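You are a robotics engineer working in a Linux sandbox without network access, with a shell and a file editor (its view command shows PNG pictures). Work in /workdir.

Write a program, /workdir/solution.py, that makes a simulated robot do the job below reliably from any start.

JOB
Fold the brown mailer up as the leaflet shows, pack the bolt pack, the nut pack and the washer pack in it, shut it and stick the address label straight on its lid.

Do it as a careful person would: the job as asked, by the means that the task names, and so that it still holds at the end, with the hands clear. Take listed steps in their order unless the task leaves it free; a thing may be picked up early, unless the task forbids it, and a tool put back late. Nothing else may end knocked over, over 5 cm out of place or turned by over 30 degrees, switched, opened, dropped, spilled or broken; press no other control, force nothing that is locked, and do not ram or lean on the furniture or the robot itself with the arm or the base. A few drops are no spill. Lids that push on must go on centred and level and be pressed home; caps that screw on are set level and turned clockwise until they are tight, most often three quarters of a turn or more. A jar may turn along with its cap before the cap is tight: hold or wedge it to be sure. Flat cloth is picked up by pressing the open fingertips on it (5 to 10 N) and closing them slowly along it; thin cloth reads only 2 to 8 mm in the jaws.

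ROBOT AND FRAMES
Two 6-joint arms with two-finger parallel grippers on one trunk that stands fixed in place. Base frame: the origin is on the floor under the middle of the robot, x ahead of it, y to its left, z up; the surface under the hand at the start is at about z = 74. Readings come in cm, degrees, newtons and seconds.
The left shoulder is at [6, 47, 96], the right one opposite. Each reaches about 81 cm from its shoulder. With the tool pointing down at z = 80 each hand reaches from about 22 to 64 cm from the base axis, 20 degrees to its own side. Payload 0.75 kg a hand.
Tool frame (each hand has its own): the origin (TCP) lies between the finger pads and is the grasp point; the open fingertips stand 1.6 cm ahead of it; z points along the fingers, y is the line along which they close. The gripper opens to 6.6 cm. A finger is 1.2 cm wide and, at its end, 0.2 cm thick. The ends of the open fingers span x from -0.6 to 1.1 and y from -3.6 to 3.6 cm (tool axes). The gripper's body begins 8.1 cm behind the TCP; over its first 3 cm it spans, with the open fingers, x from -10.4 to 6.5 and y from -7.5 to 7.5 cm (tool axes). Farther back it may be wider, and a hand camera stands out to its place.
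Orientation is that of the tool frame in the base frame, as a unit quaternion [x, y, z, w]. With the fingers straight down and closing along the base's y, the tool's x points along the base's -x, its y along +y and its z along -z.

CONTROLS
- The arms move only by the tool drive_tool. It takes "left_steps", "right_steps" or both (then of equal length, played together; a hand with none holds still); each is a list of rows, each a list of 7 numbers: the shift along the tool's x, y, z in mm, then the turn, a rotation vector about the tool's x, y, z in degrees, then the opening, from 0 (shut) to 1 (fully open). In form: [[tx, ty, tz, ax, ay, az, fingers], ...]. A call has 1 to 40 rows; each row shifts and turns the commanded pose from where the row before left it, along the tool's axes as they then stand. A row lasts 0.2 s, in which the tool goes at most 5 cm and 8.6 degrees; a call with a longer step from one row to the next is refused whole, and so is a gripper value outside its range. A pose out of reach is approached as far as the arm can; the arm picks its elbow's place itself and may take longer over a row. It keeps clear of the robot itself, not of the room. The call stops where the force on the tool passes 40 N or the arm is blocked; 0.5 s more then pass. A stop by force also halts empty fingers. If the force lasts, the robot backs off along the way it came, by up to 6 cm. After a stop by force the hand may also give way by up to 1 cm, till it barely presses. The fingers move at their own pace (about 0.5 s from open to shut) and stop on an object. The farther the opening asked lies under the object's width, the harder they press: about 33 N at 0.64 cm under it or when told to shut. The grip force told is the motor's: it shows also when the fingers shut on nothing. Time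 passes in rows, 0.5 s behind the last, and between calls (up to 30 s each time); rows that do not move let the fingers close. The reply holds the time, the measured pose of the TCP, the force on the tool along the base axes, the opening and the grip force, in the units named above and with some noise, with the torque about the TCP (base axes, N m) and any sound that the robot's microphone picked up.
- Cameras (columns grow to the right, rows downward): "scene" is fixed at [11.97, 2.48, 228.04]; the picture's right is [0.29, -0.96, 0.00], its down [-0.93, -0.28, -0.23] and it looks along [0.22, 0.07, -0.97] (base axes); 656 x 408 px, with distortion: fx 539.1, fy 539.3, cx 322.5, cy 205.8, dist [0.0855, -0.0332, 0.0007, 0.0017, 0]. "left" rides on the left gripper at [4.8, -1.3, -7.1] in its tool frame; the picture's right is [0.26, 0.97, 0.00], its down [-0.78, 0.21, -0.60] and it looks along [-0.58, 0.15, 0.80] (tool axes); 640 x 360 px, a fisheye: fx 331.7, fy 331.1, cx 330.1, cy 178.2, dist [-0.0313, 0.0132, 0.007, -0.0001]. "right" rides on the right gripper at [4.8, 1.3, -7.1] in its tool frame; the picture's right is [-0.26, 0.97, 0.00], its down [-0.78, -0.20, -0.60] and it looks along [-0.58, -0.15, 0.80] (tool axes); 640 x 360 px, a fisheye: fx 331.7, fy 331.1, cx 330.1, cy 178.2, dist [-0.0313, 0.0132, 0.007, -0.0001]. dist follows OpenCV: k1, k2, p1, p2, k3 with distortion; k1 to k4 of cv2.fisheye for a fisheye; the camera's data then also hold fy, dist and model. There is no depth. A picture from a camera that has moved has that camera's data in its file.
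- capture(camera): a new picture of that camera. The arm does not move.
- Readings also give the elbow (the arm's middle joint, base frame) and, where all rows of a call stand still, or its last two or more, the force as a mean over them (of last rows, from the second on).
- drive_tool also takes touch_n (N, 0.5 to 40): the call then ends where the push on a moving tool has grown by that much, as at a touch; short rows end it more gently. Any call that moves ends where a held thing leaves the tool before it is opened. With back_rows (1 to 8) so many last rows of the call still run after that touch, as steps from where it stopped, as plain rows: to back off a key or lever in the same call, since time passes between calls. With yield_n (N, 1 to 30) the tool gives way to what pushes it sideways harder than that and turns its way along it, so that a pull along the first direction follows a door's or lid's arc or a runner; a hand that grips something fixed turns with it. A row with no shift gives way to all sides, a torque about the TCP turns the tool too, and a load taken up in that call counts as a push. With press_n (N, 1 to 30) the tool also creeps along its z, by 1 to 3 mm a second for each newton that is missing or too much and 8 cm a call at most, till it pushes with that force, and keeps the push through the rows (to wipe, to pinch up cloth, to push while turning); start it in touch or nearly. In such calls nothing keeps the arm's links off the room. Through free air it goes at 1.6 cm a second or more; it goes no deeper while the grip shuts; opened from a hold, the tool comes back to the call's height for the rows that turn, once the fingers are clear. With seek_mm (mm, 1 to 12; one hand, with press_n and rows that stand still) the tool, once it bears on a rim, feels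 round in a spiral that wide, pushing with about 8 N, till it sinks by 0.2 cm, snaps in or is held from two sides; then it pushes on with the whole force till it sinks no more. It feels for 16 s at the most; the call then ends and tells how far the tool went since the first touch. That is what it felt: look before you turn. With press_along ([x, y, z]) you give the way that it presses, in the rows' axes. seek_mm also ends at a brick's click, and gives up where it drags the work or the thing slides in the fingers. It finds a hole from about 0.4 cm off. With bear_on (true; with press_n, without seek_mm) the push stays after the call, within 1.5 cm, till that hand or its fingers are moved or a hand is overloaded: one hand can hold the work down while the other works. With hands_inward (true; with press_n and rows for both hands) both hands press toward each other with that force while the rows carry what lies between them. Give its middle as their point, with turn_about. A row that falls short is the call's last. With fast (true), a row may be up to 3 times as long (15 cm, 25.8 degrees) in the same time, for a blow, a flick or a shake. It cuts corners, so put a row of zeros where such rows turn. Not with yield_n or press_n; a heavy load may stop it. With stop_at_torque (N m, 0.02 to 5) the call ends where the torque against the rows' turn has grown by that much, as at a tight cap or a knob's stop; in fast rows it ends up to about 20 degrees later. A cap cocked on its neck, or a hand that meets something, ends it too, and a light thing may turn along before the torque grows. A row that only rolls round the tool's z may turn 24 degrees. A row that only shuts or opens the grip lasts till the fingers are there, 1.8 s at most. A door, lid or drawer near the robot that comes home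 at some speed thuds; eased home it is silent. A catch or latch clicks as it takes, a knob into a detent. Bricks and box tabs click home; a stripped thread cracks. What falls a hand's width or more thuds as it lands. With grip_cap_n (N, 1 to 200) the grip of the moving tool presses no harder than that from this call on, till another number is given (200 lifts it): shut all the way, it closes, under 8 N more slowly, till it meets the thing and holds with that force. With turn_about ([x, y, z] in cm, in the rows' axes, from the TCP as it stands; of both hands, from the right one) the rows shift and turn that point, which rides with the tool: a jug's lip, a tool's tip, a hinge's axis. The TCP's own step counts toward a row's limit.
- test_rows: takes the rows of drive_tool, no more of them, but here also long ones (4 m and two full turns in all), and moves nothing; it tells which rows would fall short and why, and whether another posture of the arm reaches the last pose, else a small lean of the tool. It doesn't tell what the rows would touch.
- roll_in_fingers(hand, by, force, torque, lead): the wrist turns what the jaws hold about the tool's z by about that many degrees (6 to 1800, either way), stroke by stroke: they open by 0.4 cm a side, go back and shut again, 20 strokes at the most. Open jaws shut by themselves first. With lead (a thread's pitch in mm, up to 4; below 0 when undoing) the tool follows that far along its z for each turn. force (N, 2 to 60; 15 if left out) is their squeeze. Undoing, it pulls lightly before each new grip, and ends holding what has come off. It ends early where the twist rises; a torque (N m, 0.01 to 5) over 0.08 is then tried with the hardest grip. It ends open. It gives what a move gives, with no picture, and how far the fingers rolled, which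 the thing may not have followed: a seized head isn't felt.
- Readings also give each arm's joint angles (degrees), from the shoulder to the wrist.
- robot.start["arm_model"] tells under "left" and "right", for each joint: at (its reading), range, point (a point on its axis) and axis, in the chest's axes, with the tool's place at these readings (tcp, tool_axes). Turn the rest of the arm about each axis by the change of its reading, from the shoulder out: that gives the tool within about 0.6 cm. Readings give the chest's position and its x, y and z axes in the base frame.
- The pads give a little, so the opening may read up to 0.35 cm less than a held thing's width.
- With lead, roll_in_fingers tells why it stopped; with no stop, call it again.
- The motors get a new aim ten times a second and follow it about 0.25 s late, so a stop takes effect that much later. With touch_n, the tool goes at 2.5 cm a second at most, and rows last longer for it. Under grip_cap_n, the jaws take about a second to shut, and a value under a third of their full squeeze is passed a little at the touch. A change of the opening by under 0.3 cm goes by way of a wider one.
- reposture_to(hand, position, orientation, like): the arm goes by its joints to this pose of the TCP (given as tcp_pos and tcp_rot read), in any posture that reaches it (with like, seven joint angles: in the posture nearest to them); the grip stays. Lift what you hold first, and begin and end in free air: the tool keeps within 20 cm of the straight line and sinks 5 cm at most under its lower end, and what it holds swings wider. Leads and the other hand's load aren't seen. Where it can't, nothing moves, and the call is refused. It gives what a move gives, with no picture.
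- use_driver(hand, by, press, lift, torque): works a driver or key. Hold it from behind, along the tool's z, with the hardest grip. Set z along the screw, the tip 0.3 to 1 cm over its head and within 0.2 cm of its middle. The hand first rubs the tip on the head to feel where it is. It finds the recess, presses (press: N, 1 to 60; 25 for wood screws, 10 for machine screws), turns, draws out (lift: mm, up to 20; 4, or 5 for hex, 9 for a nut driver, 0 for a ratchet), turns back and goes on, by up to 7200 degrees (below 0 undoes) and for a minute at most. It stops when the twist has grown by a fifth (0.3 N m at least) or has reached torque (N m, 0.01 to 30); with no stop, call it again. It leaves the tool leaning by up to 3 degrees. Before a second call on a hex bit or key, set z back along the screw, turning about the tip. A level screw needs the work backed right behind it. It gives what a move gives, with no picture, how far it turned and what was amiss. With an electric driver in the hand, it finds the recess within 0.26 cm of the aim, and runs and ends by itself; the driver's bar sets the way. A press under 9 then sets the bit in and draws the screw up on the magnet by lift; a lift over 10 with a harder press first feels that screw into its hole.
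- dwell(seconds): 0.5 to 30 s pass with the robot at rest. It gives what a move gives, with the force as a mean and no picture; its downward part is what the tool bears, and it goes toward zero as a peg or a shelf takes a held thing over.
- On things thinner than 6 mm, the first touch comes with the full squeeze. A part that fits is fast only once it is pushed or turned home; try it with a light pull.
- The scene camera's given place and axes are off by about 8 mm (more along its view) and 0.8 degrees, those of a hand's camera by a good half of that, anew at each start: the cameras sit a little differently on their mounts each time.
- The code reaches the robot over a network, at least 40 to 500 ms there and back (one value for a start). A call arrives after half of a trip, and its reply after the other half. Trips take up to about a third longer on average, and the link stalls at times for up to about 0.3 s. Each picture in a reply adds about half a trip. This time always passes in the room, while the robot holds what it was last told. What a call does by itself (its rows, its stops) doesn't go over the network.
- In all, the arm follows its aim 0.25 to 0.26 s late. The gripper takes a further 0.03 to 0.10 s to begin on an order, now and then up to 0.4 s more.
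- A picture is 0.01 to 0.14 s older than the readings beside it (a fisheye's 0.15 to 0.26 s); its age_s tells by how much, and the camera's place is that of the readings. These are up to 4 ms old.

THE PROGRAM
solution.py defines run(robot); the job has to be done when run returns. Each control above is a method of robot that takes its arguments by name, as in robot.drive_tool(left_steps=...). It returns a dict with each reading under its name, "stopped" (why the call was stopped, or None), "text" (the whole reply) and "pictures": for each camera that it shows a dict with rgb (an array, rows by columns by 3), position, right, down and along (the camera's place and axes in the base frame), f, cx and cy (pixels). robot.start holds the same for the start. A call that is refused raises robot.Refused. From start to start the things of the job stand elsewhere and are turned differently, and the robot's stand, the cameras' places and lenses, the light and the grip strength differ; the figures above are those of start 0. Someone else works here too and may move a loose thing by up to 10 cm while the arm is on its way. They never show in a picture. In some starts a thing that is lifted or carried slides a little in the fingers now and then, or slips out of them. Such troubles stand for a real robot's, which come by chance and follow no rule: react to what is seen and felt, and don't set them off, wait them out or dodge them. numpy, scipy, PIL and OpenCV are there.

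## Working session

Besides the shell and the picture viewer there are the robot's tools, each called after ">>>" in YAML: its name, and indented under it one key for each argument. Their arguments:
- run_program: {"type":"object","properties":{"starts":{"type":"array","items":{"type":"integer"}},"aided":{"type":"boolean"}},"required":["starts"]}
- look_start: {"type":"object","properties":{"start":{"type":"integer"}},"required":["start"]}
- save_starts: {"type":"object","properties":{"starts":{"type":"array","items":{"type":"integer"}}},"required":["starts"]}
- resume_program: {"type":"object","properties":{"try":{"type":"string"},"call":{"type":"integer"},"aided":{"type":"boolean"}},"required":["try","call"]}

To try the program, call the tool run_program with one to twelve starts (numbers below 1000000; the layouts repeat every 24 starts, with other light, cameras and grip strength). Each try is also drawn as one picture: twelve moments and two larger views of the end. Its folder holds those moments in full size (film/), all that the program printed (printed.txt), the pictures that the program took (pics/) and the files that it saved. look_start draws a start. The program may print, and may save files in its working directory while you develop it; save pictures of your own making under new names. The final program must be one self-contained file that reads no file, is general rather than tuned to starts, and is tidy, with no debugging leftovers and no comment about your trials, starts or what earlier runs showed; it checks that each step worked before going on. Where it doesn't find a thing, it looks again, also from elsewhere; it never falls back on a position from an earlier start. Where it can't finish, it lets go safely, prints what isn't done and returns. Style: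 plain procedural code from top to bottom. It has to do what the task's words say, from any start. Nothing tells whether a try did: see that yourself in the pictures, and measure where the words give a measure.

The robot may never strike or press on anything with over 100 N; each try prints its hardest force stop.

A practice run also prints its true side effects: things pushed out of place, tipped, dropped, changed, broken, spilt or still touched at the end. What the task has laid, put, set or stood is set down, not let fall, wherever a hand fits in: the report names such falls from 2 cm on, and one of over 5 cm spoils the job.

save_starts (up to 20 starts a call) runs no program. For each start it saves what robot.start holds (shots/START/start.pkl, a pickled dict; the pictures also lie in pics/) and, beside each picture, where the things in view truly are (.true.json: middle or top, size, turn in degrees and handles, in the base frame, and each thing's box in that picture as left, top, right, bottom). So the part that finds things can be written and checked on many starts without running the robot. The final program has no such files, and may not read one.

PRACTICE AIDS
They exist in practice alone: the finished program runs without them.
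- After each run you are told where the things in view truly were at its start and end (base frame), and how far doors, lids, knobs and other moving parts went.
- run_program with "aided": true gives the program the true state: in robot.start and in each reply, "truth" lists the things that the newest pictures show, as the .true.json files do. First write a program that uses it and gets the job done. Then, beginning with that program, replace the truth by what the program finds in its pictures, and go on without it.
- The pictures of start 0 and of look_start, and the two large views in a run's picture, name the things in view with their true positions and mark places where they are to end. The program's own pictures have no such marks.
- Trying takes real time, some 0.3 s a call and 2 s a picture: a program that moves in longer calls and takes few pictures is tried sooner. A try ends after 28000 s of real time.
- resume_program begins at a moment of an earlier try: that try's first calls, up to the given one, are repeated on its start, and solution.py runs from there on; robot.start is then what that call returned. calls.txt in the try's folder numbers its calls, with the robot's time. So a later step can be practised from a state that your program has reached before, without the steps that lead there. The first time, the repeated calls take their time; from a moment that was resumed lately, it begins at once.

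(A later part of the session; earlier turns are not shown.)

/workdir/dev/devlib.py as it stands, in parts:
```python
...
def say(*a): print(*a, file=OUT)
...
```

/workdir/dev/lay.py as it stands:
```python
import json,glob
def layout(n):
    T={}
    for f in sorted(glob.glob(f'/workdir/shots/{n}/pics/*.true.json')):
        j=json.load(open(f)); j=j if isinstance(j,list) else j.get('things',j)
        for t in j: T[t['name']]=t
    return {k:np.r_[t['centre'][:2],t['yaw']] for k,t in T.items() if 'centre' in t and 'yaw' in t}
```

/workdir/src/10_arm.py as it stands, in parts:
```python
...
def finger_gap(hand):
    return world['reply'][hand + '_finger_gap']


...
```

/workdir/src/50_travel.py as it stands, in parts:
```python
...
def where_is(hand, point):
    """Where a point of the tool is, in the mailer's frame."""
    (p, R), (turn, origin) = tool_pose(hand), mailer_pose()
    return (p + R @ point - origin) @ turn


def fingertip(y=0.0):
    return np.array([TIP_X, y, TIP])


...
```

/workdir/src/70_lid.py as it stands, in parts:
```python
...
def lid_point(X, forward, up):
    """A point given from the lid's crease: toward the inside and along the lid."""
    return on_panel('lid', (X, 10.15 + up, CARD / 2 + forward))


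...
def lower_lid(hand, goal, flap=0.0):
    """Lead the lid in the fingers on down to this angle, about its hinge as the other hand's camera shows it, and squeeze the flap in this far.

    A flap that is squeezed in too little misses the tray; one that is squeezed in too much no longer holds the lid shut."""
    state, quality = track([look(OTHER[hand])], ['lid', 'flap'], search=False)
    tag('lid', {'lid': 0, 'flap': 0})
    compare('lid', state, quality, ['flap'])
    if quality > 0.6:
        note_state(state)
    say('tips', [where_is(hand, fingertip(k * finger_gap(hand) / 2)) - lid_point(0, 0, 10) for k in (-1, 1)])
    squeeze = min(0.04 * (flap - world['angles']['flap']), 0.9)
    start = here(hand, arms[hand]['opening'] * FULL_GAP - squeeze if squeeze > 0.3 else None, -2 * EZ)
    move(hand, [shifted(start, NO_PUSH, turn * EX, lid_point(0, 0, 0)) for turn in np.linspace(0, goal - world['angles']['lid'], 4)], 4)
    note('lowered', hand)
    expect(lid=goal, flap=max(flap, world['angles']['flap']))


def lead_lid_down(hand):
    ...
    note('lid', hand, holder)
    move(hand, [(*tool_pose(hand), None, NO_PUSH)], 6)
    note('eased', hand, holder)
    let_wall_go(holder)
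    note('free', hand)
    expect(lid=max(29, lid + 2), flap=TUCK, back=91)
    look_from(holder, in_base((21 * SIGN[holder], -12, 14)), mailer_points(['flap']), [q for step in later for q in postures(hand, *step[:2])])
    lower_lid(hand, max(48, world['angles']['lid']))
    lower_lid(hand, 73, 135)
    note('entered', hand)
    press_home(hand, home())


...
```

```bash
cd /workdir; python3 - <<'E'
s=open('src/70_lid.py').read()
s=s.replace("squeeze = min(0.04 * (flap","squeeze = min(0.05 * (flap").replace("lower_lid(hand, 73, 135)","lower_lid(hand, 71, 120)")
s=s.replace("    say('tips', [where_is(hand, fingertip(k * finger_gap(hand) / 2)) - lid_point(0, 0, 10) for k in (-1, 1)])\n","")
open('src/70_lid.py','w').write(s)
E
cat src/20_cam.py src/30_blank.py src/47_sheets.py
```

```text
# ---------------------------------------------------------------- cameras

MAT_COLOUR = np.array([89.3, 112.3, 98.5])


def balanced(picture):
    """The picture without its camera's colour cast, which is told from the green mat."""
    rgb, key = picture['rgb'].astype(np.float32), picture['camera'] + ' gains'
    pixels = cv2.blur(rgb, (3, 3))[::4, ::4].reshape(-1, 3) + 1
    r, g, b = (pixels / pixels.sum(axis=1, keepdims=True)).T
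    mat = (g - r > 0.04) & (g - r < 0.13) & (g > b) & (pixels.sum(axis=1) > 170)
    if mat.mean() > (0.2 if key in world else 0.02):
        gains = np.median(MAT_COLOUR / pixels[mat], axis=0)
        world[key] = (gains / gains.mean()).astype(np.float32)
    return dict(picture, rgb=rgb * world.get(key, 1))


def look(camera):
    """A new picture, with the arm's readings if the camera rides on a hand; the arm first comes to rest."""
    if camera in HANDS:
        wait(0.6)
    picture = balanced(dict(world['robot'].capture(camera=camera)['pictures'][camera], camera=camera))
    if camera in HANDS:
        picture['q'] = read_joints(camera)
    return picture


def camera_pose(picture, offsets=None, mount=None):
    """The camera's true place and axes."""
    p = np.array(picture['position'], float)
    R = Rotation.from_matrix(np.column_stack([picture['right'], picture['down'], picture['along']])).as_matrix()
    camera = picture['camera']
    if mount is None:
        mount = arms[camera]['mount'] if camera in HANDS else world.get('scene mount', np.zeros(6))
    p, R = p + R @ mount[:3], R @ spin(mount[3:])
    if camera in HANDS:
        offsets = arms[camera]['offsets'] if offsets is None else offsets
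        read_p, read_R = chain(camera, picture['q'])[2:]
        true_p, true_R = chain(camera, picture['q'] + offsets)[2:]
        turn = true_R @ read_R.T
        p, R = true_p + turn @ (p - read_p), turn @ R
    return p, R


def to_pixels(picture, local):
    """Pixels of points given in the camera's axes."""
    d = picture['dist']
    x, y, z = local[..., 0], local[..., 1], local[..., 2]
    if picture['model'] == 'fisheye':
        r = np.hypot(x, y) + 1e-9
        t = np.minimum(np.arctan2(r, z), 1.5)
        k = t * (1 + t ** 2 * (d[0] + t ** 2 * (d[1] + t ** 2 * (d[2] + t ** 2 * d[3])))) / r
        u, v = x * k, y * k
    else:
        x, y = x / np.maximum(z, 1.0), y / np.maximum(z, 1.0)
        r2 = np.minimum(x * x + y * y, 1.2)
        k = 1 + r2 * (d[0] + r2 * (d[1] + r2 * d[4]))
        u = x * k + 2 * d[2] * x * y + d[3] * (r2 + 2 * x * x)
        v = y * k + d[2] * (r2 + 2 * y * y) + 2 * d[3] * x * y
    return np.stack([u * picture['f'] + picture['cx'], v * picture['fy'] + picture['cy']], axis=-1)


def project(picture, points):
    p, R = camera_pose(picture)
    return to_pixels(picture, (np.asarray(points, float) - p) @ R)


def to_rays(picture, pixels):
    """Unit rays through pixels, in the camera's axes."""
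    K = np.array([[picture['f'], 0, picture['cx']], [0, picture['fy'], picture['cy']], [0, 0, 1]])
    undistort = cv2.fisheye.undistortPoints if picture['model'] == 'fisheye' else cv2.undistortPoints
    flat = undistort(np.array(pixels, float, order='C').reshape(-1, 1, 2), K, np.array(picture['dist'], float)).reshape(-1, 2)
    rays = np.c_[flat, np.ones(len(flat))]
    return rays / np.linalg.norm(rays, axis=1, keepdims=True)


def on_plane(pose, rays, height):
    """Where a camera's rays meet the level plane at this height."""
    along = rays @ pose[1].T
    return pose[0] + along * ((height - pose[0][2]) / np.minimum(along[:, 2], -0.05))[:, None]


# ---------------------------------------------------------------- the flat blank

CARD = 0.3
HALF_OUTLINE = [
    (0, -9.13), (0.5, -9.26), (0.87, -9.63), (1.02, -10.15), (8.25, -10.15), (8.25, -9.97), (10.5, -9.8), (12.92, -8.4),
    (12.92, -5.9), (12.55, -5.45), (12.55, -5.32), (13.58, -5.32), (13.58, -4.92), (19.05, -4.62), (19.05, -1.0),
    (19.32, -0.85), (19.32, 0.85), (19.05, 1.0), (19.05, 4.62), (13.58, 4.92), (13.58, 5.32), (12.55, 5.32),
    (12.55, 5.45), (12.92, 5.9), (12.92, 8.4), (10.5, 9.8), (8.25, 9.97), (8.25, 10.15), (7.6, 10.25), (8.2, 10.45),
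    (8.9, 10.87), (9.7, 11.6), (10.6, 12.9), (11.25, 14.0), (11.6, 14.85), (11.6, 18.13), (7.5, 19.47), (7.5, 20.15),
    (7.07, 20.15), (7.07, 22.7), (6.85, 23.4), (6.4, 24.0), (5.8, 24.37), (5.1, 24.5), (0, 24.5)]
OUTLINE = np.array(HALF_OUTLINE + [(-x, y) for x, y in HALF_OUTLINE[-2:0:-1]])


def outline_distances():
    """Signed distance from the blank's outline and its two slots, on a grid of 20 cells a cm."""
    inside = np.zeros((1400, 1400), np.uint8)
    slot = np.array([(7.72, -1.05), (8.1, -1.05), (8.1, 1.05), (7.72, 1.05)])
    for shape, value in ((OUTLINE, 1), (slot, 0), (-slot, 0)):
        cv2.fillPoly(inside, [np.round((shape + [35, 28]) * 320).astype(np.int32)], value, cv2.LINE_8, 4)
    return np.where(inside > 0, 1.0 - distance_transform_edt(inside), distance_transform_edt(1 - inside)) / 20


OUTLINE_DISTANCES = outline_distances()
MOUNT_SPREAD = [0.45, 0.45, 0.9, 0.45, 0.45, 0.45]
FINGER_OUTLINE = np.array([(-0.82, 3.43, 0.2), (-0.28, 3.3, 1.7), (0.72, 3.33, 1.7), (0.99, 4.0, 0.2)])


def card_and_mat(picture):
    """Masks of the brown card and of the green mat, and the picture smoothed."""
    smooth = cv2.GaussianBlur(picture['rgb'].astype(np.float32), (0, 0), 0.8)
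    r, g, b = np.moveaxis(smooth, 2, 0)
    total = r + g + b + 1
    card = ((r - g) / total > 0.035) & ((g - b) / total > 0.025) & (total > 150)
    mat = ((g - r) / total > 0.04) & (g > b) & (total > 100)
    return card, mat, smooth


def blank_only(picture, card, place):
    """Those patches of the card mask that lie mostly on a blank near this place."""
    count, patches = cv2.connectedComponents(cv2.erode(card.astype(np.uint8), np.ones((3, 3), np.uint8)))
    y, x = np.nonzero(patches[::4, ::4])
    if not len(x):
        return card
    misses = outline_misses(camera_pose(picture), to_rays(picture, 4 * np.c_[x, y]), place, world['table'])
    which = patches[4 * y, 4 * x]
    size = np.bincount(which, minlength=count)
    keep = (np.bincount(which, misses < 1.0, minlength=count) > 0.6 * size) & (size > 0.15 * size.max())
    return cv2.dilate(keep[patches].astype(np.uint8), np.ones((3, 3), np.uint8)) > 0


def card_edge_rays(picture, place, most=500):
    """Rays through the pixels where the blank borders on the mat."""
    card, mat, smooth = card_and_mat(picture)
    card = blank_only(picture, card, place)
    redness = smooth[..., 0] - smooth[..., 1]
    gx, gy = cv2.Sobel(redness, cv2.CV_32F, 1, 0) / 8, cv2.Sobel(redness, cv2.CV_32F, 0, 1) / 8
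    slope = np.hypot(gx, gy)
    y, x = np.nonzero(slope > 3)
    peak = slope[y, x]
    nx, ny = gx[y, x] / peak, gy[y, x] / peak
    before, after = (map_coordinates(slope, [y + s * ny, x + s * nx], order=1) for s in (-1, 1))
    good = (peak >= before) & (peak > after)
    for s, mask in ((3, card), (-3, mat)):
        good &= map_coordinates(mask.astype(np.uint8), [y + s * ny, x + s * nx], order=0) > 0
    shift = 0.5 * (before - after) / np.minimum(before - 2 * peak + after, -1e-6)
    pixels = np.c_[x + shift * nx, y + shift * ny][good]
    if not len(pixels):
        return np.zeros((0, 3))
    return to_rays(picture, pixels[::1 + len(pixels) // most])


def outline_misses(pose, rays, place, table):
    """How far from the outline of a blank at place (x, y, yaw) each ray passes."""
    turn = spin(place[2] * EZ)
    misses = []
    for height in (table, table + CARD):
        local = (on_plane(pose, rays, height) - [place[0], place[1], 0]) @ turn
        misses.append(map_coordinates(OUTLINE_DISTANCES, [(local[:, 1] + 28) * 20, (local[:, 0] + 35) * 20],
                                      order=1, mode='nearest'))
    return np.minimum(*misses)


def from_above(picture, image, corner, size, cell, height):
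    """An image of the picture's size as seen from above: rows run along the base's y, columns along its x."""
    x, y = np.meshgrid(corner[0] + cell * np.arange(size[0]), corner[1] + cell * np.arange(size[1]))
    pixels = project(picture, np.stack([x, y, np.full(x.shape, height)], axis=-1)).astype(np.float32)
    return cv2.remap(image, pixels[..., 0], pixels[..., 1], cv2.INTER_LINEAR)


def search_blank(picture, yaws, near=None):
    """The place (x, y, yaw) at which the blank's shape best covers the card in the picture, and the area that fits."""
    card, mat, _ = card_and_mat(picture)
    corner, size, cell, half = np.array([-12.0, -62.0]), (210, 240), 0.5, 58
    if near is not None:
        card, corner, size = blank_only(picture, card, near), near[:2] - cell * (half + 14), (2 * half + 29, 2 * half + 29)
    votes = from_above(picture, card.astype(np.float32) - 1.5 * mat, corner, size, cell, world['table'] + CARD)
    best = (0.0, None)
    for yaw in yaws:
        shape = np.zeros((2 * half + 1, 2 * half + 1), np.uint8)
        cv2.fillPoly(shape, [np.round((OUTLINE @ spin(yaw * EZ)[:2, :2].T / cell + half) * 16).astype(np.int32)], 1, cv2.LINE_8, 4)
        rim = cv2.dilate(shape, np.ones((7, 7), np.uint8)) - shape
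        score = cv2.matchTemplate(votes.astype(np.float32), shape.astype(np.float32) - 0.6 * rim.astype(np.float32), cv2.TM_CCORR)
        _, top, _, where = cv2.minMaxLoc(score)
        if top * cell ** 2 > best[0]:
            best = (top * cell ** 2, np.r_[corner + cell * (np.array(where) + half), yaw])
    return best[1], best[0]


def camera_over_blank(picture, rays, near):
    """The camera's pose in the mailer's frame that explains the edges, and which of them lie near the outline."""
    place = search_blank(picture, near[2] + np.arange(-12, 13, 4), near)[0] if len(rays) > 60 else None
    if place is None:
        return None, np.zeros(len(rays), bool)
    p, R = camera_pose(picture)
    target = on_plane((p, R), rays, world['table']).mean(axis=0)

    def pose(x):
        return target + spin(x[3:]) @ (p - target) + x[:3], spin(x[3:]) @ R

    def misses(x):
        return outline_misses(pose(x), rays, place, world['table'])

    x = robust_fit(misses, np.zeros(6), [1, 1, 1, 4, 4, 4], [1, 1, 0.6, 0.6, 0.4, 0.3, 0.2, 0.1, 0.1, 0.07], weight=0.1)
    back = spin(-place[2] * EZ)
    return (back @ (pose(x)[0] - [place[0], place[1], 0]), back @ pose(x)[1]), np.abs(misses(x)) < 0.3


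def finger_pixels(picture, points, mount):
    """Pixels of points, given in the tool's frame, in a picture of that hand's camera."""
    p, R = chain(picture['camera'], picture['q'])[2:]
    eye, axes = camera_pose(picture, np.zeros(6), mount)
    return to_pixels(picture, (np.asarray(points) @ R.T + p - eye) @ axes)


def find_fingertips(pictures):
    """The middles of one hand's open fingertips in the tool's frame, and the pixels at which its camera shows them."""
    light = np.mean([cv2.GaussianBlur(np.minimum(picture['rgb'].mean(axis=2), 120).astype(np.float32), (0, 0), 1.0)
                     for picture in pictures], axis=0)
    slopes = cv2.Sobel(light, cv2.CV_32F, 1, 0), cv2.Sobel(light, cv2.CV_32F, 0, 1)
    tips, mount = np.array([fingertip(-FULL_GAP / 2), fingertip(FULL_GAP / 2)]), np.zeros(6)
    for widest in (70, 40, 20):
        pixels = finger_pixels(pictures[0], tips, mount)
        for side, pixel in zip((-1, 1), pixels):
            corners = finger_pixels(pictures[0], FINGER_OUTLINE * [1, side, 1], mount)
            line = np.concatenate([np.linspace(a, b, 14)[2:-2] for a, b in zip(corners, corners[1:])])
            along = np.repeat(np.diff(corners, axis=0), 10, axis=0)
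            out = np.c_[along[:, 1], -along[:, 0]] / np.linalg.norm(along, axis=1, keepdims=True)
            out *= np.sign(out[15] @ (line[15] - corners.mean(axis=0)))
            best = np.zeros(2)
            for reach, step in ((widest, 1.0), (1.5, 0.2)):
                grid = np.arange(-reach, reach + 0.01, step)
                shifts = best + np.stack(np.meshgrid(grid, grid), axis=-1).reshape(-1, 2)
                spots = line + shifts[:, None]
                score = sum(map_coordinates(slopes[k], [spots[..., 1], spots[..., 0]], order=1) * out[:, k] for k in (0, 1))
                best = shifts[np.argmax(np.sqrt(np.maximum(score, 0)).sum(axis=1))]
            pixel += best
        mount = robust_fit(lambda x: (finger_pixels(pictures[0], tips, x) - pixels).ravel(), mount, MOUNT_SPREAD, [30, 10, 3], np.zeros(6))
    return tips, pixels, mount


def calibrate(pictures, place):
    """Fit the joints' offsets, the hand cameras' mounts and the blank's place to pictures of the flat blank.

    Returns the place and, for each picture, the share of its edges that fit."""
    rays = [card_edge_rays(picture, place, 300) for picture in pictures]
    seen = [camera_over_blank(picture, r, place) for picture, r in zip(pictures, rays)]
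    used = [k for k, (_, near) in enumerate(seen) if near.sum() > max(80, 0.55 * len(near))]
    rays = [r[near] for r, (_, near) in zip(rays, seen)]
    if not used:
        return place, np.zeros(len(pictures))
    spread = np.r_[np.tile([2, 0.6, 0.6, 4, 2, 4] + MOUNT_SPREAD, 2), 50, 50, 50, 0.03]

    def pose(x, k):
        first = 12 * HANDS.index(pictures[k]['camera'])
        return camera_pose(pictures[k], x[first:first + 6], x[first + 6:first + 12])

    def pose_misses(x, k):
        (p, R), (seen_p, seen_R), turn = pose(x, k), seen[k][0], spin((place[2] + x[26]) * EZ)
        return np.r_[p - turn @ seen_p - [place[0] + x[24], place[1] + x[25], x[27]], 0.3 * spin_of(R @ (turn @ seen_R).T)]

    def edge_misses(x, k):
        return outline_misses(pose(x, k), rays[k], place + x[24:27], world['table'] + x[27])

    def tip_misses(x):
        return np.concatenate([(finger_pixels(first, tips, x[12 * k + 6:12 * k + 12]) - pixels).ravel() / 30
                               for k, (first, tips, pixels, _) in enumerate(fingertips)])

    own = [[picture for picture in pictures if picture['camera'] == hand] for hand in HANDS]
    fingertips = [(some[0], *find_fingertips(some)) for some in own]
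    x = np.r_[np.zeros(6), fingertips[0][3], np.zeros(6), fingertips[1][3], np.zeros(4)]
    x = robust_fit(lambda x: np.concatenate([pose_misses(x, k) for k in used] + [tip_misses(x)] * 6), x, spread,
                   [2, 0.6, 0.3, 0.15], centre=np.zeros(28))
    x = robust_fit(lambda x: np.concatenate([edge_misses(x, k) for k in used] + [tip_misses(x)] * 100), x, spread,
                   [0.15, 0.1, 0.07], centre=np.zeros(28), weight=0.03)
    shares = np.array([np.mean(np.abs(edge_misses(x, k)) < 0.15) if k in used else 0.0 for k in range(len(pictures))])
    for k, hand in enumerate(HANDS):
        arm = arms[hand]
        arm['aim'] = arm['aim'] + x[12 * k:12 * k + 6] - arm['offsets']
        arm.update(offsets=x[12 * k:12 * k + 6], mount=x[12 * k + 6:12 * k + 12])
    world['table'] += x[27]
    return place + x[24:27], shares




# ---------------------------------------------------------------- seeing white sheets: the label and the packs' stickers

def white_patches(picture):
    """For each white patch, at several thresholds: the rays round it and the colour that borders on it."""
    if 'patches' not in picture:
        smooth = cv2.GaussianBlur(picture['rgb'], (0, 0), 0.7)
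        whiteness, picture['patches'] = 2 * smooth.min(axis=2) - smooth.max(axis=2), []
        for level in (55, 85, 125, 175):
            white = cv2.morphologyEx((whiteness > level).astype(np.uint8), cv2.MORPH_CLOSE, np.ones((3, 3), np.uint8))
            for line in cv2.findContours(white, cv2.RETR_LIST, cv2.CHAIN_APPROX_NONE)[0]:
                if -cv2.contourArea(line, True) > 50:
                    pixels = line[::1 + len(line) // 150, 0].astype(float)
                    pixels = pixels[np.all((pixels > 0) & (pixels < np.array(white.shape[::-1]) - 1), axis=1)]
                    if len(pixels) > 20:
                        outside = pixels + 0.14 * (pixels - pixels.mean(axis=0))
                        picture['patches'].append((to_rays(picture, pixels), np.median(sample(smooth, outside)[:, 0], axis=0)))
    return picture['patches']


def without_spurs(points):
    """Those points of an outline that do not lie on a thin spur of it."""
    cells = np.round((points - points.min(axis=0)) * 10 + 10).astype(np.int32)
    shape = cv2.fillPoly(np.zeros(cells.max(axis=0)[::-1] + 10, np.uint8), [cells], 1)
    shape = cv2.morphologyEx(shape, cv2.MORPH_OPEN, cv2.getStructuringElement(cv2.MORPH_ELLIPSE, (15, 15)))
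    return points[cv2.dilate(shape, np.ones((3, 3), np.uint8))[cells[:, 1], cells[:, 0]] > 0]


def fit_sheet(points, size):
    """The place (x, y, yaw) of a rectangle whose rim runs through these points, and how well it does."""
    def local(x):
        return (points - x[:2]) @ spin(x[2] * EZ)[:2, :2]

    def misses(x):
        return np.max(np.abs(local(x)) - np.array(size) / 2, axis=1) - x[3]

    middle, sides, yaw = cv2.minAreaRect(points.astype(np.float32))
    best = (0.0, None)
    if 0.7 * min(size) < min(sides) and max(sides) < 1.3 * max(size):
        for turn, way in product((0, 90), (0, -1, 1)):
            lacking = np.array(size) - (sides[::-1] if turn else sides)
            if lacking.min() < -0.8 or (way and lacking.max() < 0.5):
                continue
            shift = spin((yaw + turn) * EZ)[:2, :2] @ (way * lacking / 2 * (lacking == lacking.max()))
            x = robust_fit(misses, [*(middle + shift), yaw + turn, 0], [1, 1, 10, 0.02], [0.3, 0.15, 0.08, 0.08])
            near = np.abs(misses(x)) < 0.15
            bearings = np.arctan2(*(local(x)[near] / size).T)
            quality = near.mean() * len(np.unique(np.floor(bearings * 6 / np.pi))) / 12
            if quality > best[0]:
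                best = (quality, x[:3])
    return best


def find_sheet(picture, axes, origin, size, suits=lambda colour: True):
    """The best white rectangle of this size in a plane: how well it fits, and its place (x, y, yaw) in the plane's axes."""
    p, R = camera_pose(picture)
    pose = ((p - origin) @ axes, axes.T @ R)
    outlines = [on_plane(pose, rays, 0)[:, :2] for rays, colour in white_patches(picture) if suits(colour)]
    outlines = [without_spurs(points) for points in outlines if np.ptp(points, axis=0).max() < 2 * max(size)]
    fits = [fit_sheet(points, size) for points in outlines if len(points) > 15]
    return max(fits + [(0.0, None)], key=lambda fit: fit[0])
```

```bash
cd /workdir; cat src/55_blank.py src/65_packs.py
```

```text
# ---------------------------------------------------------------- taking stock of the table

def calibration_views(hand, centre):
    """Postures that show the blank to the hand's camera from several sides."""
    s, views, (lens, mount) = SIGN[hand], [], camera_on_tool(hand)
    out = unit((centre - arms[hand]['points'][0]) * [1, 1, 0])
    across = np.cross(EZ, out)
    for roll, tilt, side, distance in ((-20, 10, 0, 27), (40, 5, 22, 26), (95, 25, -10, 30), (115, 30, 5, 26), (30, 15, -28, 27)):
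        for more, farther in ((0, 0), (0, 3), (-10, 2), (10, 5), (-10, 6), (-20, 3), (20, 9)):
            R = spin(-s * side * out) @ spin(-(tilt + more) * across) @ frame(-EZ, spin(s * (50 - roll) * EZ) @ across)
            p = centre - R @ (lens + (distance + farther) * mount[:, 2])
            q = solve(hand, p, R, [50, 30, 80, 0, 60, 0])
            if q is not None and p[2] > world['table'] + 10 and clear_of_obstacles(hand, q, FULL_GAP):
                views.append(q)
                break
    return views


def find_blank(scene):
    """The blank's rough place, from the scene picture or else from a hand's camera."""
    for hand in (None, *HANDS):
        picture = look_down(hand, np.array([38, 0, world['table']]), 42, 18) if hand else scene
        place, area = search_blank(picture, np.arange(0, 360, 6.0))
        say('blank', place, area)
        if area > 550:
            return place
    raise Setback('the blank was not found')


def leaflet_foot(pictures, near=None):
    """The point and the direction of the leaflet's lower edge, 1 cm above the table, from where white paper borders on the mat."""
    points = []
    for picture in pictures:
        _, mat, smooth = card_and_mat(picture)
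        light = smooth.min(axis=2)
        white = (light > 1.3 * np.median(smooth[mat].max(axis=1))) & (light > 0.72 * smooth.max(axis=2))
        white = cv2.morphologyEx(white.astype(np.uint8), cv2.MORPH_OPEN, np.ones((2, 2), np.uint8))
        y, x = np.nonzero((cv2.dilate(white, np.ones((3, 3), np.uint8)) > white) & (cv2.dilate(mat.astype(np.uint8), np.ones((5, 5), np.uint8)) > 0))
        if len(x):
            points.append(on_plane(camera_pose(picture), to_rays(picture, np.c_[x, y]), world['table'] + 1.0)[:, :2])
    points = np.unique(np.round(np.vstack(points + [np.zeros((0, 2))]) * 2), axis=0) / 2
    points = points[(np.abs(points[:, 1]) < 45) & (np.abs(points[:, 0] - (near[0][0] if near else 68)) < (8 if near else 22))]
    best = (16, None)
    for slant in np.arange(-16, 17, 1.0):
        along, across = (points @ spin(slant * EZ)[:2, :2]).T[::-1]
        for x in np.arange(46, 90, 0.5):
            covered = np.unique(np.round(along[np.abs(across - x) < 0.6]))
            score = len(covered) - 0.6 * max(0, x - 76) * 2
            if score > best[0]:
                best = (score, (spin(slant * EZ) @ [x, np.median(covered), 0] + world['table'] * EZ, slant))
    return best[1]


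def mark_leaflet(foot):
    world['leaflet'] = foot
    axes = spin(foot[1] * EZ) @ spin(28 * EY)
    world['obstacles']['leaflet'] = (foot[0] + EZ + axes @ [5, 0, 15], axes, np.array([5, 27, 17]))


def mark_label(label):
    world['label'] = label
    axes = spin(label[2] * EZ)
    world['obstacles']['feeder'] = (np.r_[label[:2], label[3] - 4] + axes @ [0, 4.6, 0], axes, np.array([6, 5.7, 3.7]))


def feeder_edge():
    """How far to the left the feeder reaches."""
    middle, axes, half = world['obstacles']['feeder']
    return middle[1] + np.abs(axes[1]) @ half


# ---------------------------------------------------------------- sliding the blank to where both hands can work on it

def outline_at(place):
    return OUTLINE @ spin(place[2] * EZ)[:2, :2].T + place[:2]


def kept_clear(place):
    """The place, shifted so that the flat blank touches neither the leaflet nor the feeder."""
    corners = outline_at(place)
    foot, slant = world['leaflet']
    ahead = np.array([cosd(slant), sind(slant)])
    return place - [max(0, np.max((corners - foot[:2]) @ ahead) + 1.2), min(0, corners[:, 1].min() - feeder_edge() - 1.5), 0]


def first_place():
    """Where the front and the back wall are raised: the nearer the leaflet, the more the blank is turned to keep the right wrist off the trunk."""
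    for turn in np.arange(0, 36, 5.0):
        place = kept_clear(np.array([41.5 - 0.2 * turn, 0.3 - 0.08 * turn, turn - 90]))
        if place[0] > 41 - 0.27 * turn:
            break
    return place


def tray_place(side):
    """Where this side of the tray is folded."""
    x = np.clip(world['leaflet'][0][0] - 15, 43.7, 44.5)
    return np.array([x, max(3.0, feeder_edge() + 32), -90.0] if side == 'right' else [45.0, -0.5, -90.0])


def lid_place():
    return np.array([42.5, max(2.0, feeder_edge() + 26), -90.0])


HANDHOLDS = [((-16.6, 0), (16.6, 0)), ((0, -7.4), (0, 22.2)), ((-10.4, -7.6), (9.4, 16)), ((10.4, -7.6), (-9.4, 16)), ((0, -2), (0, 21.5))]


def sliding_way(goal):
    """Places through which the blank turns about its middle and moves to the goal."""
    first, middle = world['place'], np.array([0, 4.0, 0])
    turn = wrap(goal[2] - first[2])
    ends = [place[:2] + (spin(place[2] * EZ) @ middle)[:2] for place in (first, goal)]
    way = [first]
    for k in np.linspace(0, 1, 3 + int(max(abs(turn) / 10, np.linalg.norm(ends[1] - ends[0]) / 3)))[1:]:
        yaw = first[2] + k * turn
        way.append(kept_clear(np.r_[ends[0] + min(1, k * max(1, abs(turn) / 50)) * (ends[1] - ends[0]) - (spin(yaw * EZ) @ middle)[:2], yaw]))
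    return way


def stroke(hand, spot, way):
    """Poses and postures in which the shut fingertips press on a spot of the blank and follow it, as far as they can."""
    tips = [mailer_pose(place)[1] + mailer_pose(place)[0] @ (*spot, CARD) for place in way]
    out = unit((tips[0] - arms[hand]['points'][0]) * [1, 1, 0])
    best = []
    for z in (-EZ, 0.3 * out - EZ, 0.6 * out - EZ, -0.2 * EX - EZ):
        R, steps = frame(z, np.cross(EZ, out)), []
        for tip, last in zip(tips, tips[:1] + tips):
            p = tip - R @ lowest_tip(R, 0.0)
            q = solve(hand, p, R, steps[-1][1] if steps else home(hand))
            if q is None or q[2] < 36 or q[4] < 12 or tip[0] < world['table edge'] + 1 or not clear_of_obstacles(hand, q, 0.0):
                break
            steps.append(((p, R, 0.0, 6 * (tip - last) / (np.linalg.norm(tip - last) + 0.2) - 8 * EZ), q))
        best = max(best, steps, key=len)
    return best


def slide_blank(goal):
    """Press both hands on the blank and take it as far toward the goal as one stroke can."""
    way, best = sliding_way(goal), []
    for pair in HANDHOLDS + [pair[::-1] for pair in HANDHOLDS]:
        steps = []
        for (left, left_q), (right, right_q) in zip(*(stroke(hand, spot, way) for hand, spot in zip(HANDS, pair))):
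            if left[0][1] < right[0][1] + 6 or arms_apart(left_q, right_q) < 3:
                break
            steps.append(dict(left=left, right=right))
        best = max(best, steps, key=len)
    if len(best) < 2:
        raise Setback('the hands cannot slide the blank')
    say('stroke', len(best), len(way), best[0]['left'][0], best[0]['right'][0])
    approach('left', [raised(best[0]['left'], 4)] + [step['left'] for step in best])
    line_up('right', [raised(best[0]['right'], 4)] + [step['right'] for step in best])
    together([{hand: raised(best[0][hand], 0.7) for hand in HANDS}, best[0]], 5)
    note('on', *HANDS)
    together(best[1:] + best[-1:], 8)
    note('slid', *HANDS)
    world['place'] = way[len(best) - 1]
    together([{hand: raised(best[-1][hand], height) for hand in HANDS} for height in (0.6, 6)], 7)
    go_home('right')


# ---------------------------------------------------------------- the packs

PACKS = {'bolt pack': (7.6, 3.8, 2.0), 'nut pack': (4.8, 4.4, 1.8), 'washer pack': (5.8, 3.2, 1.8)}
BERTHS = {'bolt pack': (-2.8, 0.2, CARD), 'nut pack': (2.9, 0.2, CARD), 'washer pack': (-2.6, 0.2, CARD + 2.0)}
PARKING = [(46, 42), (56, 42), (37, 43), (51, 34.5), (41, 49.5), (52, 49.5)]
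PACK_DEPTH = 1.05               # how far under a pack's top the fingertips hold it
STICKERS = {'bolt pack': (6.6, 2.4), 'nut pack': (4.1, 2.65), 'washer pack': (5.0, 2.0)}
COLOURS = {'bolt pack': ((0.24, 0.45, 0.31), 0.07), 'nut pack': ((0.52, 0.32, 0.16), 0.13), 'washer pack': ((0.19, 0.3, 0.51), 0.15)}


def spot_pack(picture, name, lift=0.0):
    """The place (x, y, yaw) at which the picture shows a pack that is this high above the table, or None."""
    colour, leeway = COLOURS[name]
    quality, place = find_sheet(picture, np.eye(3), (world['table'] + lift + PACKS[name][2]) * EZ, STICKERS[name],
                                lambda seen: np.linalg.norm(seen / (seen.sum() + 1) - colour) < leeway)
    return place if quality > 0.5 else None


def find_packs(names):
    """Look for these packs: from where the left hand is, from above their last places, and then all over the table."""
    spots = [world['packs'][name][:2] for name in names if name in world['packs']] + [(45, 24), (33, 33), (57, 33), (33, 10), (57, 10), (45, -12)]
    missing = list(names)
    for spot in [None] + spots:
        try:
            picture = look_down('left', np.r_[spot, world['table']], 36, 15) if spot is not None else look('left')
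        except Setback:
            continue
        tag('packs')
        found = {name: spot_pack(picture, name) for name in missing}
        world['packs'].update({name: place for name, place in found.items() if place is not None})
        compare_packs(found)
        missing = [name for name, place in found.items() if place is None]
        if not missing:
            return
    raise Setback('the %s was not found' % missing[0])


def check_pack_place(name):
    """A last look from just above the pack."""
    last, place = world['packs'][name], spot_pack(look('left'), name)
    tag('pack close')
    compare_packs({name: place})
    if place is None:
        find_packs([name])
    else:
        world['packs'][name] = place
    miss = world['packs'][name] - last
    if np.hypot(*miss[:2]) > 0.4 or abs(wrap(miss[2], 180)) > 6:
        say('MOVED', name, last, world['packs'][name])
        raise Moved()
    return place is not None


def pack_grip(name, place, lean, lift=0.0, gap=0.0):
    """The pose in which the jaws hold a pack across its width, leaning back from the way (x, y, yaw) that it points."""
    along = np.array([cosd(place[2]), sind(place[2]), 0])
    R = frame(sind(lean) * along - cosd(lean) * EZ, np.cross(along, EZ))
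    return np.r_[place[:2], world['table'] + PACKS[name][2] - PACK_DEPTH + lift] - R @ fingertip(), R, gap, NO_PUSH


def pack_way(name, lean, stops, askew=0, margin=0.3):
    """Poses that take a pack from where it lies through the stops (x, y, yaw, lift), or None if the arm cannot.

    Jaws that come down askew turn the pack as they shut."""
    for turn in sorted((askew, askew + 180), key=lambda turn: abs(wrap(world['packs'][name][2] + turn - stops[0][2]))):
        place = world['packs'][name] + [0, 0, turn]
        grip = pack_grip(name, place, lean, 0, FULL_GAP)
        poses = [backed(grip, 5), grip, pack_grip(name, place, lean, 2.8)] + [pack_grip(name, stop, lean, stop[3]) for stop in stops]
        poses.append(backed(raised(poses[-1], 3, FULL_GAP - 1), 7))
        for q in fit_postures('left', poses):
            route = plan('left', poses[1:-3], 20, 60, start=(q, 1.0, NO_PUSH))
            if all(room('left', step, PACKS[name][1], False)[0] > margin for step, _, _ in route):
                return poses
    return None


def approach_pack(name, poses):
    approach('left', poses)
    if not check_pack_place(name):
        approach('left', poses)


def carry_pack(name, poses):
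    for pose in poses:
        if finger_gap('left') < 1.2:
            raise Setback('the %s is not in the fingers' % name)
        move('left', [pose], 11)


def pick_pack(name, poses):
    """Grip a pack and take it through the poses, short of setting it down."""
    hand = 'left'
    approach_pack(name, poses)
    move(hand, [raised(poses[1], 1.8)], 7)
    settle(hand, 0.25)
    move(hand, [poses[1]] + [(*poses[1][:2], 0.0, NO_PUSH)] * 4, 4)
    note('gripped', hand)
    arms[hand]['way_back'] = [raised(poses[1], 7, 0.0), raised(poses[1], 0, 0.0)]
    carry_pack(name, poses[2:-3])


def lay_pack(name, above, down):
    hand = 'left'
    carry_pack(name, [above])
    settle(hand, 0.15)
    note('over', hand)
    move(hand, [down], 3)
    note('down', hand)
    arms[hand]['way_back'] = None
    free = (*down[:2], PACKS[name][1] + 0.7, NO_PUSH)
    move(hand, [free] * 4 + [raised(free, 1.6), raised(free, 2.6, free[2] + 0.6), backed(raised(down, 3, FULL_GAP - 1), 7)], 7)


def drag_pack(name):
    """Draw a pack that cannot be gripped where it lies toward the parking places: from behind if there is room, else by its top."""
    hand, (x, y, yaw) = 'left', world['packs'][name]
    middle = np.array([x, y, world['table']])
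    out, way = unit((middle - arms[hand]['points'][0]) * [1, 1, 0]), unit([42 - x, 38 - y, 0])
    extent = np.abs(spin(-yaw * EZ) @ way) @ PACKS[name] / 2
    behind, top = (middle - (extent + 1.7) * way + 0.8 * EZ, NO_PUSH), (middle + (PACKS[name][2] - 0.2) * EZ, -11 * EZ)
    slants = [-EZ, -0.3 * way - EZ, -0.55 * way - EZ, 0.55 * out - EZ, 0.8 * out - EZ, 1.1 * out - EZ, -0.3 * EX - EZ, -0.6 * EX - EZ]
    for (spot, push), z, side in product((behind, top), slants, (1, -1)):
        R = frame(z, side * np.cross(EZ, z - 0.01 * way))
        on = (spot - R @ lowest_tip(R, 1.5), R, 1.5, push)
        off = (on[0] + 11 * way, *on[1:])
        poses = [raised(on, 6), raised(on, 2.4 if spot is behind[0] else 1.0), on, off, raised(off, 2.4), raised(off, 6)]
        if fit_postures(hand, poses):
            break
    approach_pack(name, poses)
    move(hand, poses[1:2], 8)
    settle(hand, 0.2)
    move(hand, poses[2:4], 4)
    note('dragged', hand)
    move(hand, poses[4:], 6)


def park_pack(name):
    """Lay a pack aside, pointing ahead."""
    others = [place[:2] for other, place in world['packs'].items() if other != name]
    spots = [spot for spot in PARKING if all(np.any(np.abs(place - spot) > [8.0, 6.5]) for place in others)]
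    for askew, spot, lean, heading in product((0, -18, 18), spots[:2], (0, 22, -22, 40, -40), (25, 205)):
        poses = pack_way(name, lean, [(*spot, heading, 2.8), (*spot, heading, 0)], askew)
        if poses:
            pick_pack(name, poses)
            return lay_pack(name, *poses[-3:-1])
    return drag_pack(name)


def over_mailer(spot, lift):
    """A stop (x, y, yaw, lift) for a pack over a spot of the mailer's frame."""
    return (*in_base((*spot[:2], 0))[:2], world['place'][2] + 90, lift)


def slid_in_fingers(name):
    """How far the pack that the left hand holds over the tray lies ahead of the fingertips."""
    p, R = tool_pose('left')
    tips = p + R @ fingertip()
    place = spot_pack(look('left'), name, tips[2] - world['table'] - PACKS[name][2] + PACK_DEPTH)
    tag('pack held')
    say('   in hand', name, None if place is None else (place[:2] - tips[:2]) @ mailer_pose()[0][:2, :2])
    return 0.0 if place is None else np.clip((place[:2] - tips[:2]) @ mailer_pose()[0][:2, 1], -2, 2)


def put_in_mailer(name):
    """Carry a pack over the wall and set it down in its berth, while the right hand watches the mailer."""
    berth, beside = np.array(BERTHS[name]), (-17, -0.8)
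    stops = [(beside, 2.8), (beside, 6.8), (berth, 6.8), (berth, berth[2] + 2.3), (berth, berth[2])]
    for margin, lean in product((0.8, 0.3), (22, 28, 16, 34)):
        poses = pack_way(name, lean, [over_mailer(*stop) for stop in stops], margin=margin)
        if poses:
            break
    else:
        say('no pack way')
        return park_pack(name)
    say('lean', lean, margin)
    pick_pack(name, poses)
    watch_mailer(look('right'))
    ahead = slid_in_fingers(name)
    high, above, down = (pack_grip(name, over_mailer(spot - ahead * EY, lift), lean, lift) for spot, lift in stops[2:])
    carry_pack(name, [high])
    lay_pack(name, above, down)


def is_packed(name):
    """Whether the pack is seen lying in the tray; if not, it is looked for on the table."""
    for eye in (None, (-6, -5, 24), (3, -6, 25)):
        picture = look_from('left', in_base(eye), mailer_points(['floor'])) if eye else look('left')
        tag('packed')
        for lift in dict.fromkeys((BERTHS[name][2], CARD)):
            place = spot_pack(picture, name, lift)
            if place is not None:
                compare_packs({name: place})
                if np.all(np.abs((place[:2] - world['place'][:2]) @ mailer_pose()[0][:2, :2]) < [7.5, 4.5]):
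                    return True
    find_packs([name])
    return False
```

```bash
cd /workdir; cat src/75_label.py; cat dev/dry.py
```

```text
# ---------------------------------------------------------------- the label

LABEL = (5.6, 7.6)
LABEL_GRIP = 0.9                # how far from its edge the fingertips hold the label
LABEL_DROOP = 4.5               # by which the label hangs from the fingers
FEEDER_TOP = 7.5
LID_TOP = 5.35
LID_MIDDLE = 0.15


def label_axes(pitch, turn=0.0):
    """Tool axes for jaws that hold the label's near end, the upper finger on its print, in the frame of the label or the mailer."""
    return spin(-pitch * EX) @ spin(-turn * EZ) @ frame(EY, -EZ)


def spot_label(picture):
    """Where the picture shows the label on its dark feeder, its free end toward the robot, or None."""
    height = world['table'] + FEEDER_TOP
    quality, place = find_sheet(picture, np.eye(3), height * EZ, LABEL, lambda colour: colour.sum() < 450)
    return np.r_[place[:2], wrap(place[2] + 90, 180) - 90, height] if quality > 0.6 else None


def find_label():
    """Look down on the label from where it was last seen, else over the right part of the table."""
    last = [world['label'][:2]] if 'label' in world else []
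    for spot in last + [(44, -36), (32, -38), (56, -38), (44, -52), (44, -20)]:
        try:
            label = spot_label(look_down('right', np.r_[spot, world['table'] + FEEDER_TOP], 25, 6))
        except Setback:
            continue
        tag('label')
        compare_label(label)
        if label is not None:
            return mark_label(label)
    raise Setback('the label was not found')


def label_in_fingers(picture):
    """How the picture shows the label shifted (across, ahead) and turned in the right hand's fingers, or None."""
    p, R = tool_pose('right')
    axes = R @ label_axes(-LABEL_DROOP).T
    quality, place = find_sheet(picture, axes, p + R @ fingertip() + (LABEL[1] / 2 - LABEL_GRIP) * axes[:, 1], LABEL)
    return np.r_[place[:2], wrap(place[2], 180)] if quality > 0.5 and np.hypot(*place[:2]) < 3.5 else None


def take_label():
    """Pinch the end of the label that overhangs the feeder and peel the label off."""
    hand, (x, y, yaw, z) = 'right', world['label']
    axes = spin(yaw * EZ)

    def pose(pitch, ahead, up, gap):
        R = axes @ label_axes(pitch)
        return np.array([x, y, z]) + axes @ [0, LABEL_GRIP - LABEL[1] / 2 + ahead, up] - R @ fingertip(), R, gap, NO_PUSH

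    for pitch in (25, 30, 35, 42, 50, 60, 66):
        poses = [pose(pitch, -2.0, 1.5, 2.6), pose(pitch, -1.6, 0.1, 2.6), pose(pitch, 0, 0.1, 2.6), pose(pitch, 0, 0.3, 0.0), pose(pitch, 0.7, 3.0, 0.0),
                 pose(pitch, 0.7, 10, 0.0)]
        if fit_postures(hand, poses):
            break
    say('pitch', pitch)
    approach(hand, poses)
    move(hand, poses[1:2], 5)
    settle(hand, 0.1)
    move(hand, poses[2:3], 3)
    settle(hand, 0.1)
    world['slip'], arms[hand]['way_back'] = np.zeros(3), [poses[5], poses[3]]
    move(hand, poses[3:4] * 5 + poses[4:5], 3)
    move(hand, poses[5:], 7)
    note('label up', hand)


def label_over_lid(height, lift=0.0, gap=0.0):
    """The pose in which the label's far edge is at its place on the lid and the fingertips are this high above the lid."""
    across, ahead, turn = world['slip']
    X, near, _ = spin(-turn * EZ) @ [-across, LABEL_GRIP - LABEL[1] / 2 - ahead, 0]
    Y = LID_MIDDLE + LABEL[1] / 2 - np.sqrt((LABEL[1] / 2 - near) ** 2 - height ** 2)
    return at(label_axes(30, turn), fingertip(), (X, Y, LID_TOP + height + lift), gap)


def label_descent():
    return [label_over_lid(height) for height in np.linspace((LABEL[1] - LABEL_GRIP) * sind(30), 0.4, 7)]


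def watch_label(eye):
    """Post the left hand's camera where it leaves room for the hand with the label."""
    down = label_descent()
    return post_watcher('left', eye, [raised(down[0], 5), down[0], down[-1]])


def fetch_label():
    """Take the label from its feeder and hold it over the lid, where the left hand's camera sees both."""
    hand = 'right'
    if not arms[hand]['way_back']:
        find_label()
        take_label()
    watch_label((-14, 3, 27))
    down = label_descent()
    approach(hand, [raised(down[0], 5), *down])
    move(hand, [raised(down[0], 1.8)], 5)
    settle(hand, 0.08)


def label_is_held():
    """Whether the label is seen in the fingers over the lid; how it sits in them is noted."""
    if np.linalg.norm(tool_pose('right')[0] - label_descent()[0][0]) > 4:
        return False
    for eye in (None, (-20, 5, 24)):
        slip = label_in_fingers(watch_label(eye) if eye else watch_mailer(look('left')))
        say('   slip', slip)
        if slip is not None:
            world['slip'] = slip
            return True
    arms['right']['way_back'] = None
    return False


def lay_label():
    """Set the label's far edge on the lid and lay the rest down after it."""
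    hand, down = 'right', label_descent()
    move(hand, [raised(down[0], 1.5)], 5)
    settle(hand, 0.08)
    arms[hand]['way_back'] = None
    move(hand, down, 2.5)
    note('laid', hand)


def smooth_label():
    """Press the label's far part on, draw the other hand's finger out from under its near end and press that on too."""
    hand, holder = 'left', 'right'
    R = pointing(hand, -10, 55, 180)

    def dab(X, Y):
        above, on = (at(R, lowest_tip(R, 0.0), (X, Y, LID_TOP + height), 0.0, -force * EZ) for height, force in ((0.7, 0), (-0.2, 5)))
        return [above, on, on, on, above]

    approach(hand, [raised(dab(0, 3.2)[0], 4), *dab(0, 3.2), *dab(0, 0)])
    move(hand, dab(0, 3.2)[:1], 6)
    settle(hand, 0.2)
    move(hand, dab(0, 3.2) + dab(0, 1.7) + dab(0, 0.2)[:-1], 4)
    if arms[holder]['opening'] == 0:
        free = label_over_lid(0.9, 0, 1.2)
        move(holder, [free] * 3 + [shifted(free, -3 * EY), shifted(free, -3 * EY + 6 * EZ)], 3.5)
    note('out', hand, holder)
    go_home(holder)
    spots = [(0, -1.5), (0, -3.0), (-2, -3.0), (-2, 0), (-2, 3.2), (2, 3.2), (2, 0), (2, -3.0)]
    move(hand, dab(0, 0.2)[-1:] + [pose for spot in spots for pose in dab(*spot)], 5)
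    let_go(hand)


def stick_label():
    if arms['right']['way_back']:
        lay_label()
    smooth_label()


def label_is_on():
    """Whether the label is seen lying straight on the lid, within its edges."""
    for eye in ((-12, -3, 27), (-18, 2, 24)):
        picture = post_watcher('left', eye)
        quality, place = find_sheet(picture, mailer_pose()[0], in_base((0, LID_MIDDLE, LID_TOP)), LABEL)
        say('   label on lid', quality, place)
        if quality > 0.7:
            return abs(wrap(place[2], 180)) < 6 and np.all(np.abs(place[:2]) < [4.0, 1.4])
    return False
# kinematic dry run of the whole job on layouts: dry.py n1 n2 ...
import sys, inspect as I
exec(open('/workdir/dev/off.py').read()); exec(open('/workdir/dev/lay.py').read())
PAN='-p' in sys.argv
def play(routes,**o):
    for h,route in routes.items():
        worst={}
        for q,op,_ in route[::2]+route[-1:]:
            c,r=arm_balls(h,q,op*FULL_GAP); oc,orr=arm_balls(OTHER[h],arms[OTHER[h]]['aim'],arms[OTHER[h]]['opening']*FULL_GAP)
            d=panel_distances(c) if PAN else {}
            for v in d.values(): v[TIP_BALLS]=99
            d.update({k.upper():v for k,v in obstacle_distances(c).items()})
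            d['OTHER']=np.min(np.linalg.norm(c[:,None]-oc,axis=2)-orr,axis=1)
            for n,pl in world['packs'].items():
                if pl[1]>30 and 'pack' not in world['what']: d['PACK']=np.minimum(d.get('PACK',99),np.linalg.norm(np.maximum(np.abs((c-[pl[0],pl[1],75])@spin(pl[2]*EZ))-np.array(PACKS[n])/2,0),axis=1))
            for n,v in d.items(): worst[n]=min(worst.get(n,99),np.min(v-r))
        who=[f.function for f in I.stack()[1:5] if f.function not in('reposture','move','<module>','main')]
        bad=' '.join('%s %.1f'%(n,v) for n,v in sorted(worst.items(),key=lambda t:t[1]) if v<(2.7 if n=='TRUNK' else 1.0 if n.isupper() else 0.0))
        if 'label' in world['what'] and bad.startswith('FEEDER'): bad=''
        if bad: print('  ',world['what'],h[0],who[0],bad)
        world['rows']=world.get('rows',0)+len(route)+3
        arms[h].update(aim=route[-1][0],opening=route[-1][1],push=route[-1][2])
def reposture(h,q):
    play({h:[(arms[h]['aim']+k*(q-arms[h]['aim']),arms[h]['opening'],NO_PUSH) for k in np.linspace(0,1,8)]})
def nothing(*a,**k): pass
settle=wait=note=check=look=mark=check_hold=tag=compare=compare_packs=compare_label=nothing
def say(*a):
    if a[0] in ('NOT DONE','SETBACK','SETBACK in check','stroke','first place','pitch','no pack way') or (a[0]=='lean' and a[1:]!=(22,0.8)) or (a[0]=='roll' and a[1]!=-100) or (a[0]=='steeper' and a[1]): print('  ',*a)
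def finger_gap(h): return 5.0 if 'lift' in world['what'] else 3.0 if 'pack' in world['what'] else arms[h]['opening']*FULL_GAP+0.3
def holds(h): return arms[h]['held'] is not None
def joints(h): return arms[h].get('aim')
def lag(h): return np.zeros(3)
def track(*a,**k): return state_of(world['place'],world['angles']),1.0
def spot_pack(p,name,lift=0): return world['packs'][name].copy()
def slid_in_fingers(n): return 0.0
def spot_label(p): return world['label']
def label_in_fingers(p): return np.zeros(3)
def find_sheet(*a): return 1.0,np.zeros(3)
_lk=look_from
def look_from(h,eye,pts,others=()):
    _lk(h,eye,pts,others); p,R=tool_pose(h); sh=share_in_sight(h,(pts-p)@R); off=np.linalg.norm(p+R@camera_on_tool(h)[0]-eye)
    if '-v' in sys.argv and (sh<.8 or off>1): print('   view',world['what'],h,'%.2f %.0f'%(sh,off))
_mp=lay_pack
def lay_pack(name,a,down):
    _mp(name,a,down); p,R=down[:2]; world['packs'][name]=np.r_[(p+R@fingertip())[:2],np.degrees(np.arctan2(R[0,1],-R[1,1]))]
_dp=drag_pack
def drag_pack(name):
    print('   drag',name); _dp(name); world['packs'][name][:2]-=11*unit(world['packs'][name][:2]-[42,38])
_rep=repeat
def repeat(what,*a): world['what']=what; return _rep(what,*a)
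DR=[a[2:] for a in sys.argv if a.startswith('-d')]
if DR:
    DR=np.array(eval(DR[0]),float); _tp,_lp,_ct=tray_place,lid_place,clear_table
    def tray_place(s): return _tp(s)+DR
    def lid_place(): return _lp()+DR
    def clear_table(): _ct(); world['place']=world['place']+DR
for n in [int(a) for a in sys.argv[1:] if a.isdigit()]:
    world['what']=''; rp=reposture; reposture=nothing; load_start(n); reposture=rp; L=layout(n); t=time.time()
    for h in HANDS: arms[h]['aim']=read_joints(h)
    joints_=joints
    world.update(what='',angles=dict.fromkeys(CREASES,0.0),seen=dict.fromkeys(CREASES,0.0),place=L['brown mailer'],packs={k:L[k] for k in PACKS})
    mark_leaflet(leaflet_foot([balanced(dict(world['robot'].start['pictures']['scene'],camera='scene'))])); mark_label(np.r_[L['address label'],81.5])
    world['table edge']=min(29.0, outline_at(world['place'])[:, 0].min())
    print('START',n,'leaflet %.0f feeder %.0f'%(world['leaflet'][0][0],feeder_edge()),L['brown mailer'],'views',[len(calibration_views(h,in_base((0,4,0)))) for h in HANDS])
    try:
        for h in HANDS: go_home(h)
        clear_table()
        if '-c' in sys.argv: continue
        fold_tray(); pack_mailer(); shut_mailer(); label_mailer()
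    except Exception as e: print('   FAILED',world['what'],repr(e),'' if isinstance(e,(GiveUp,Setback)) else traceback.format_exc())
    print('   time %.0f cpu %.0f'%(world['rows']*.2,time.time()-t),flush=True)
```

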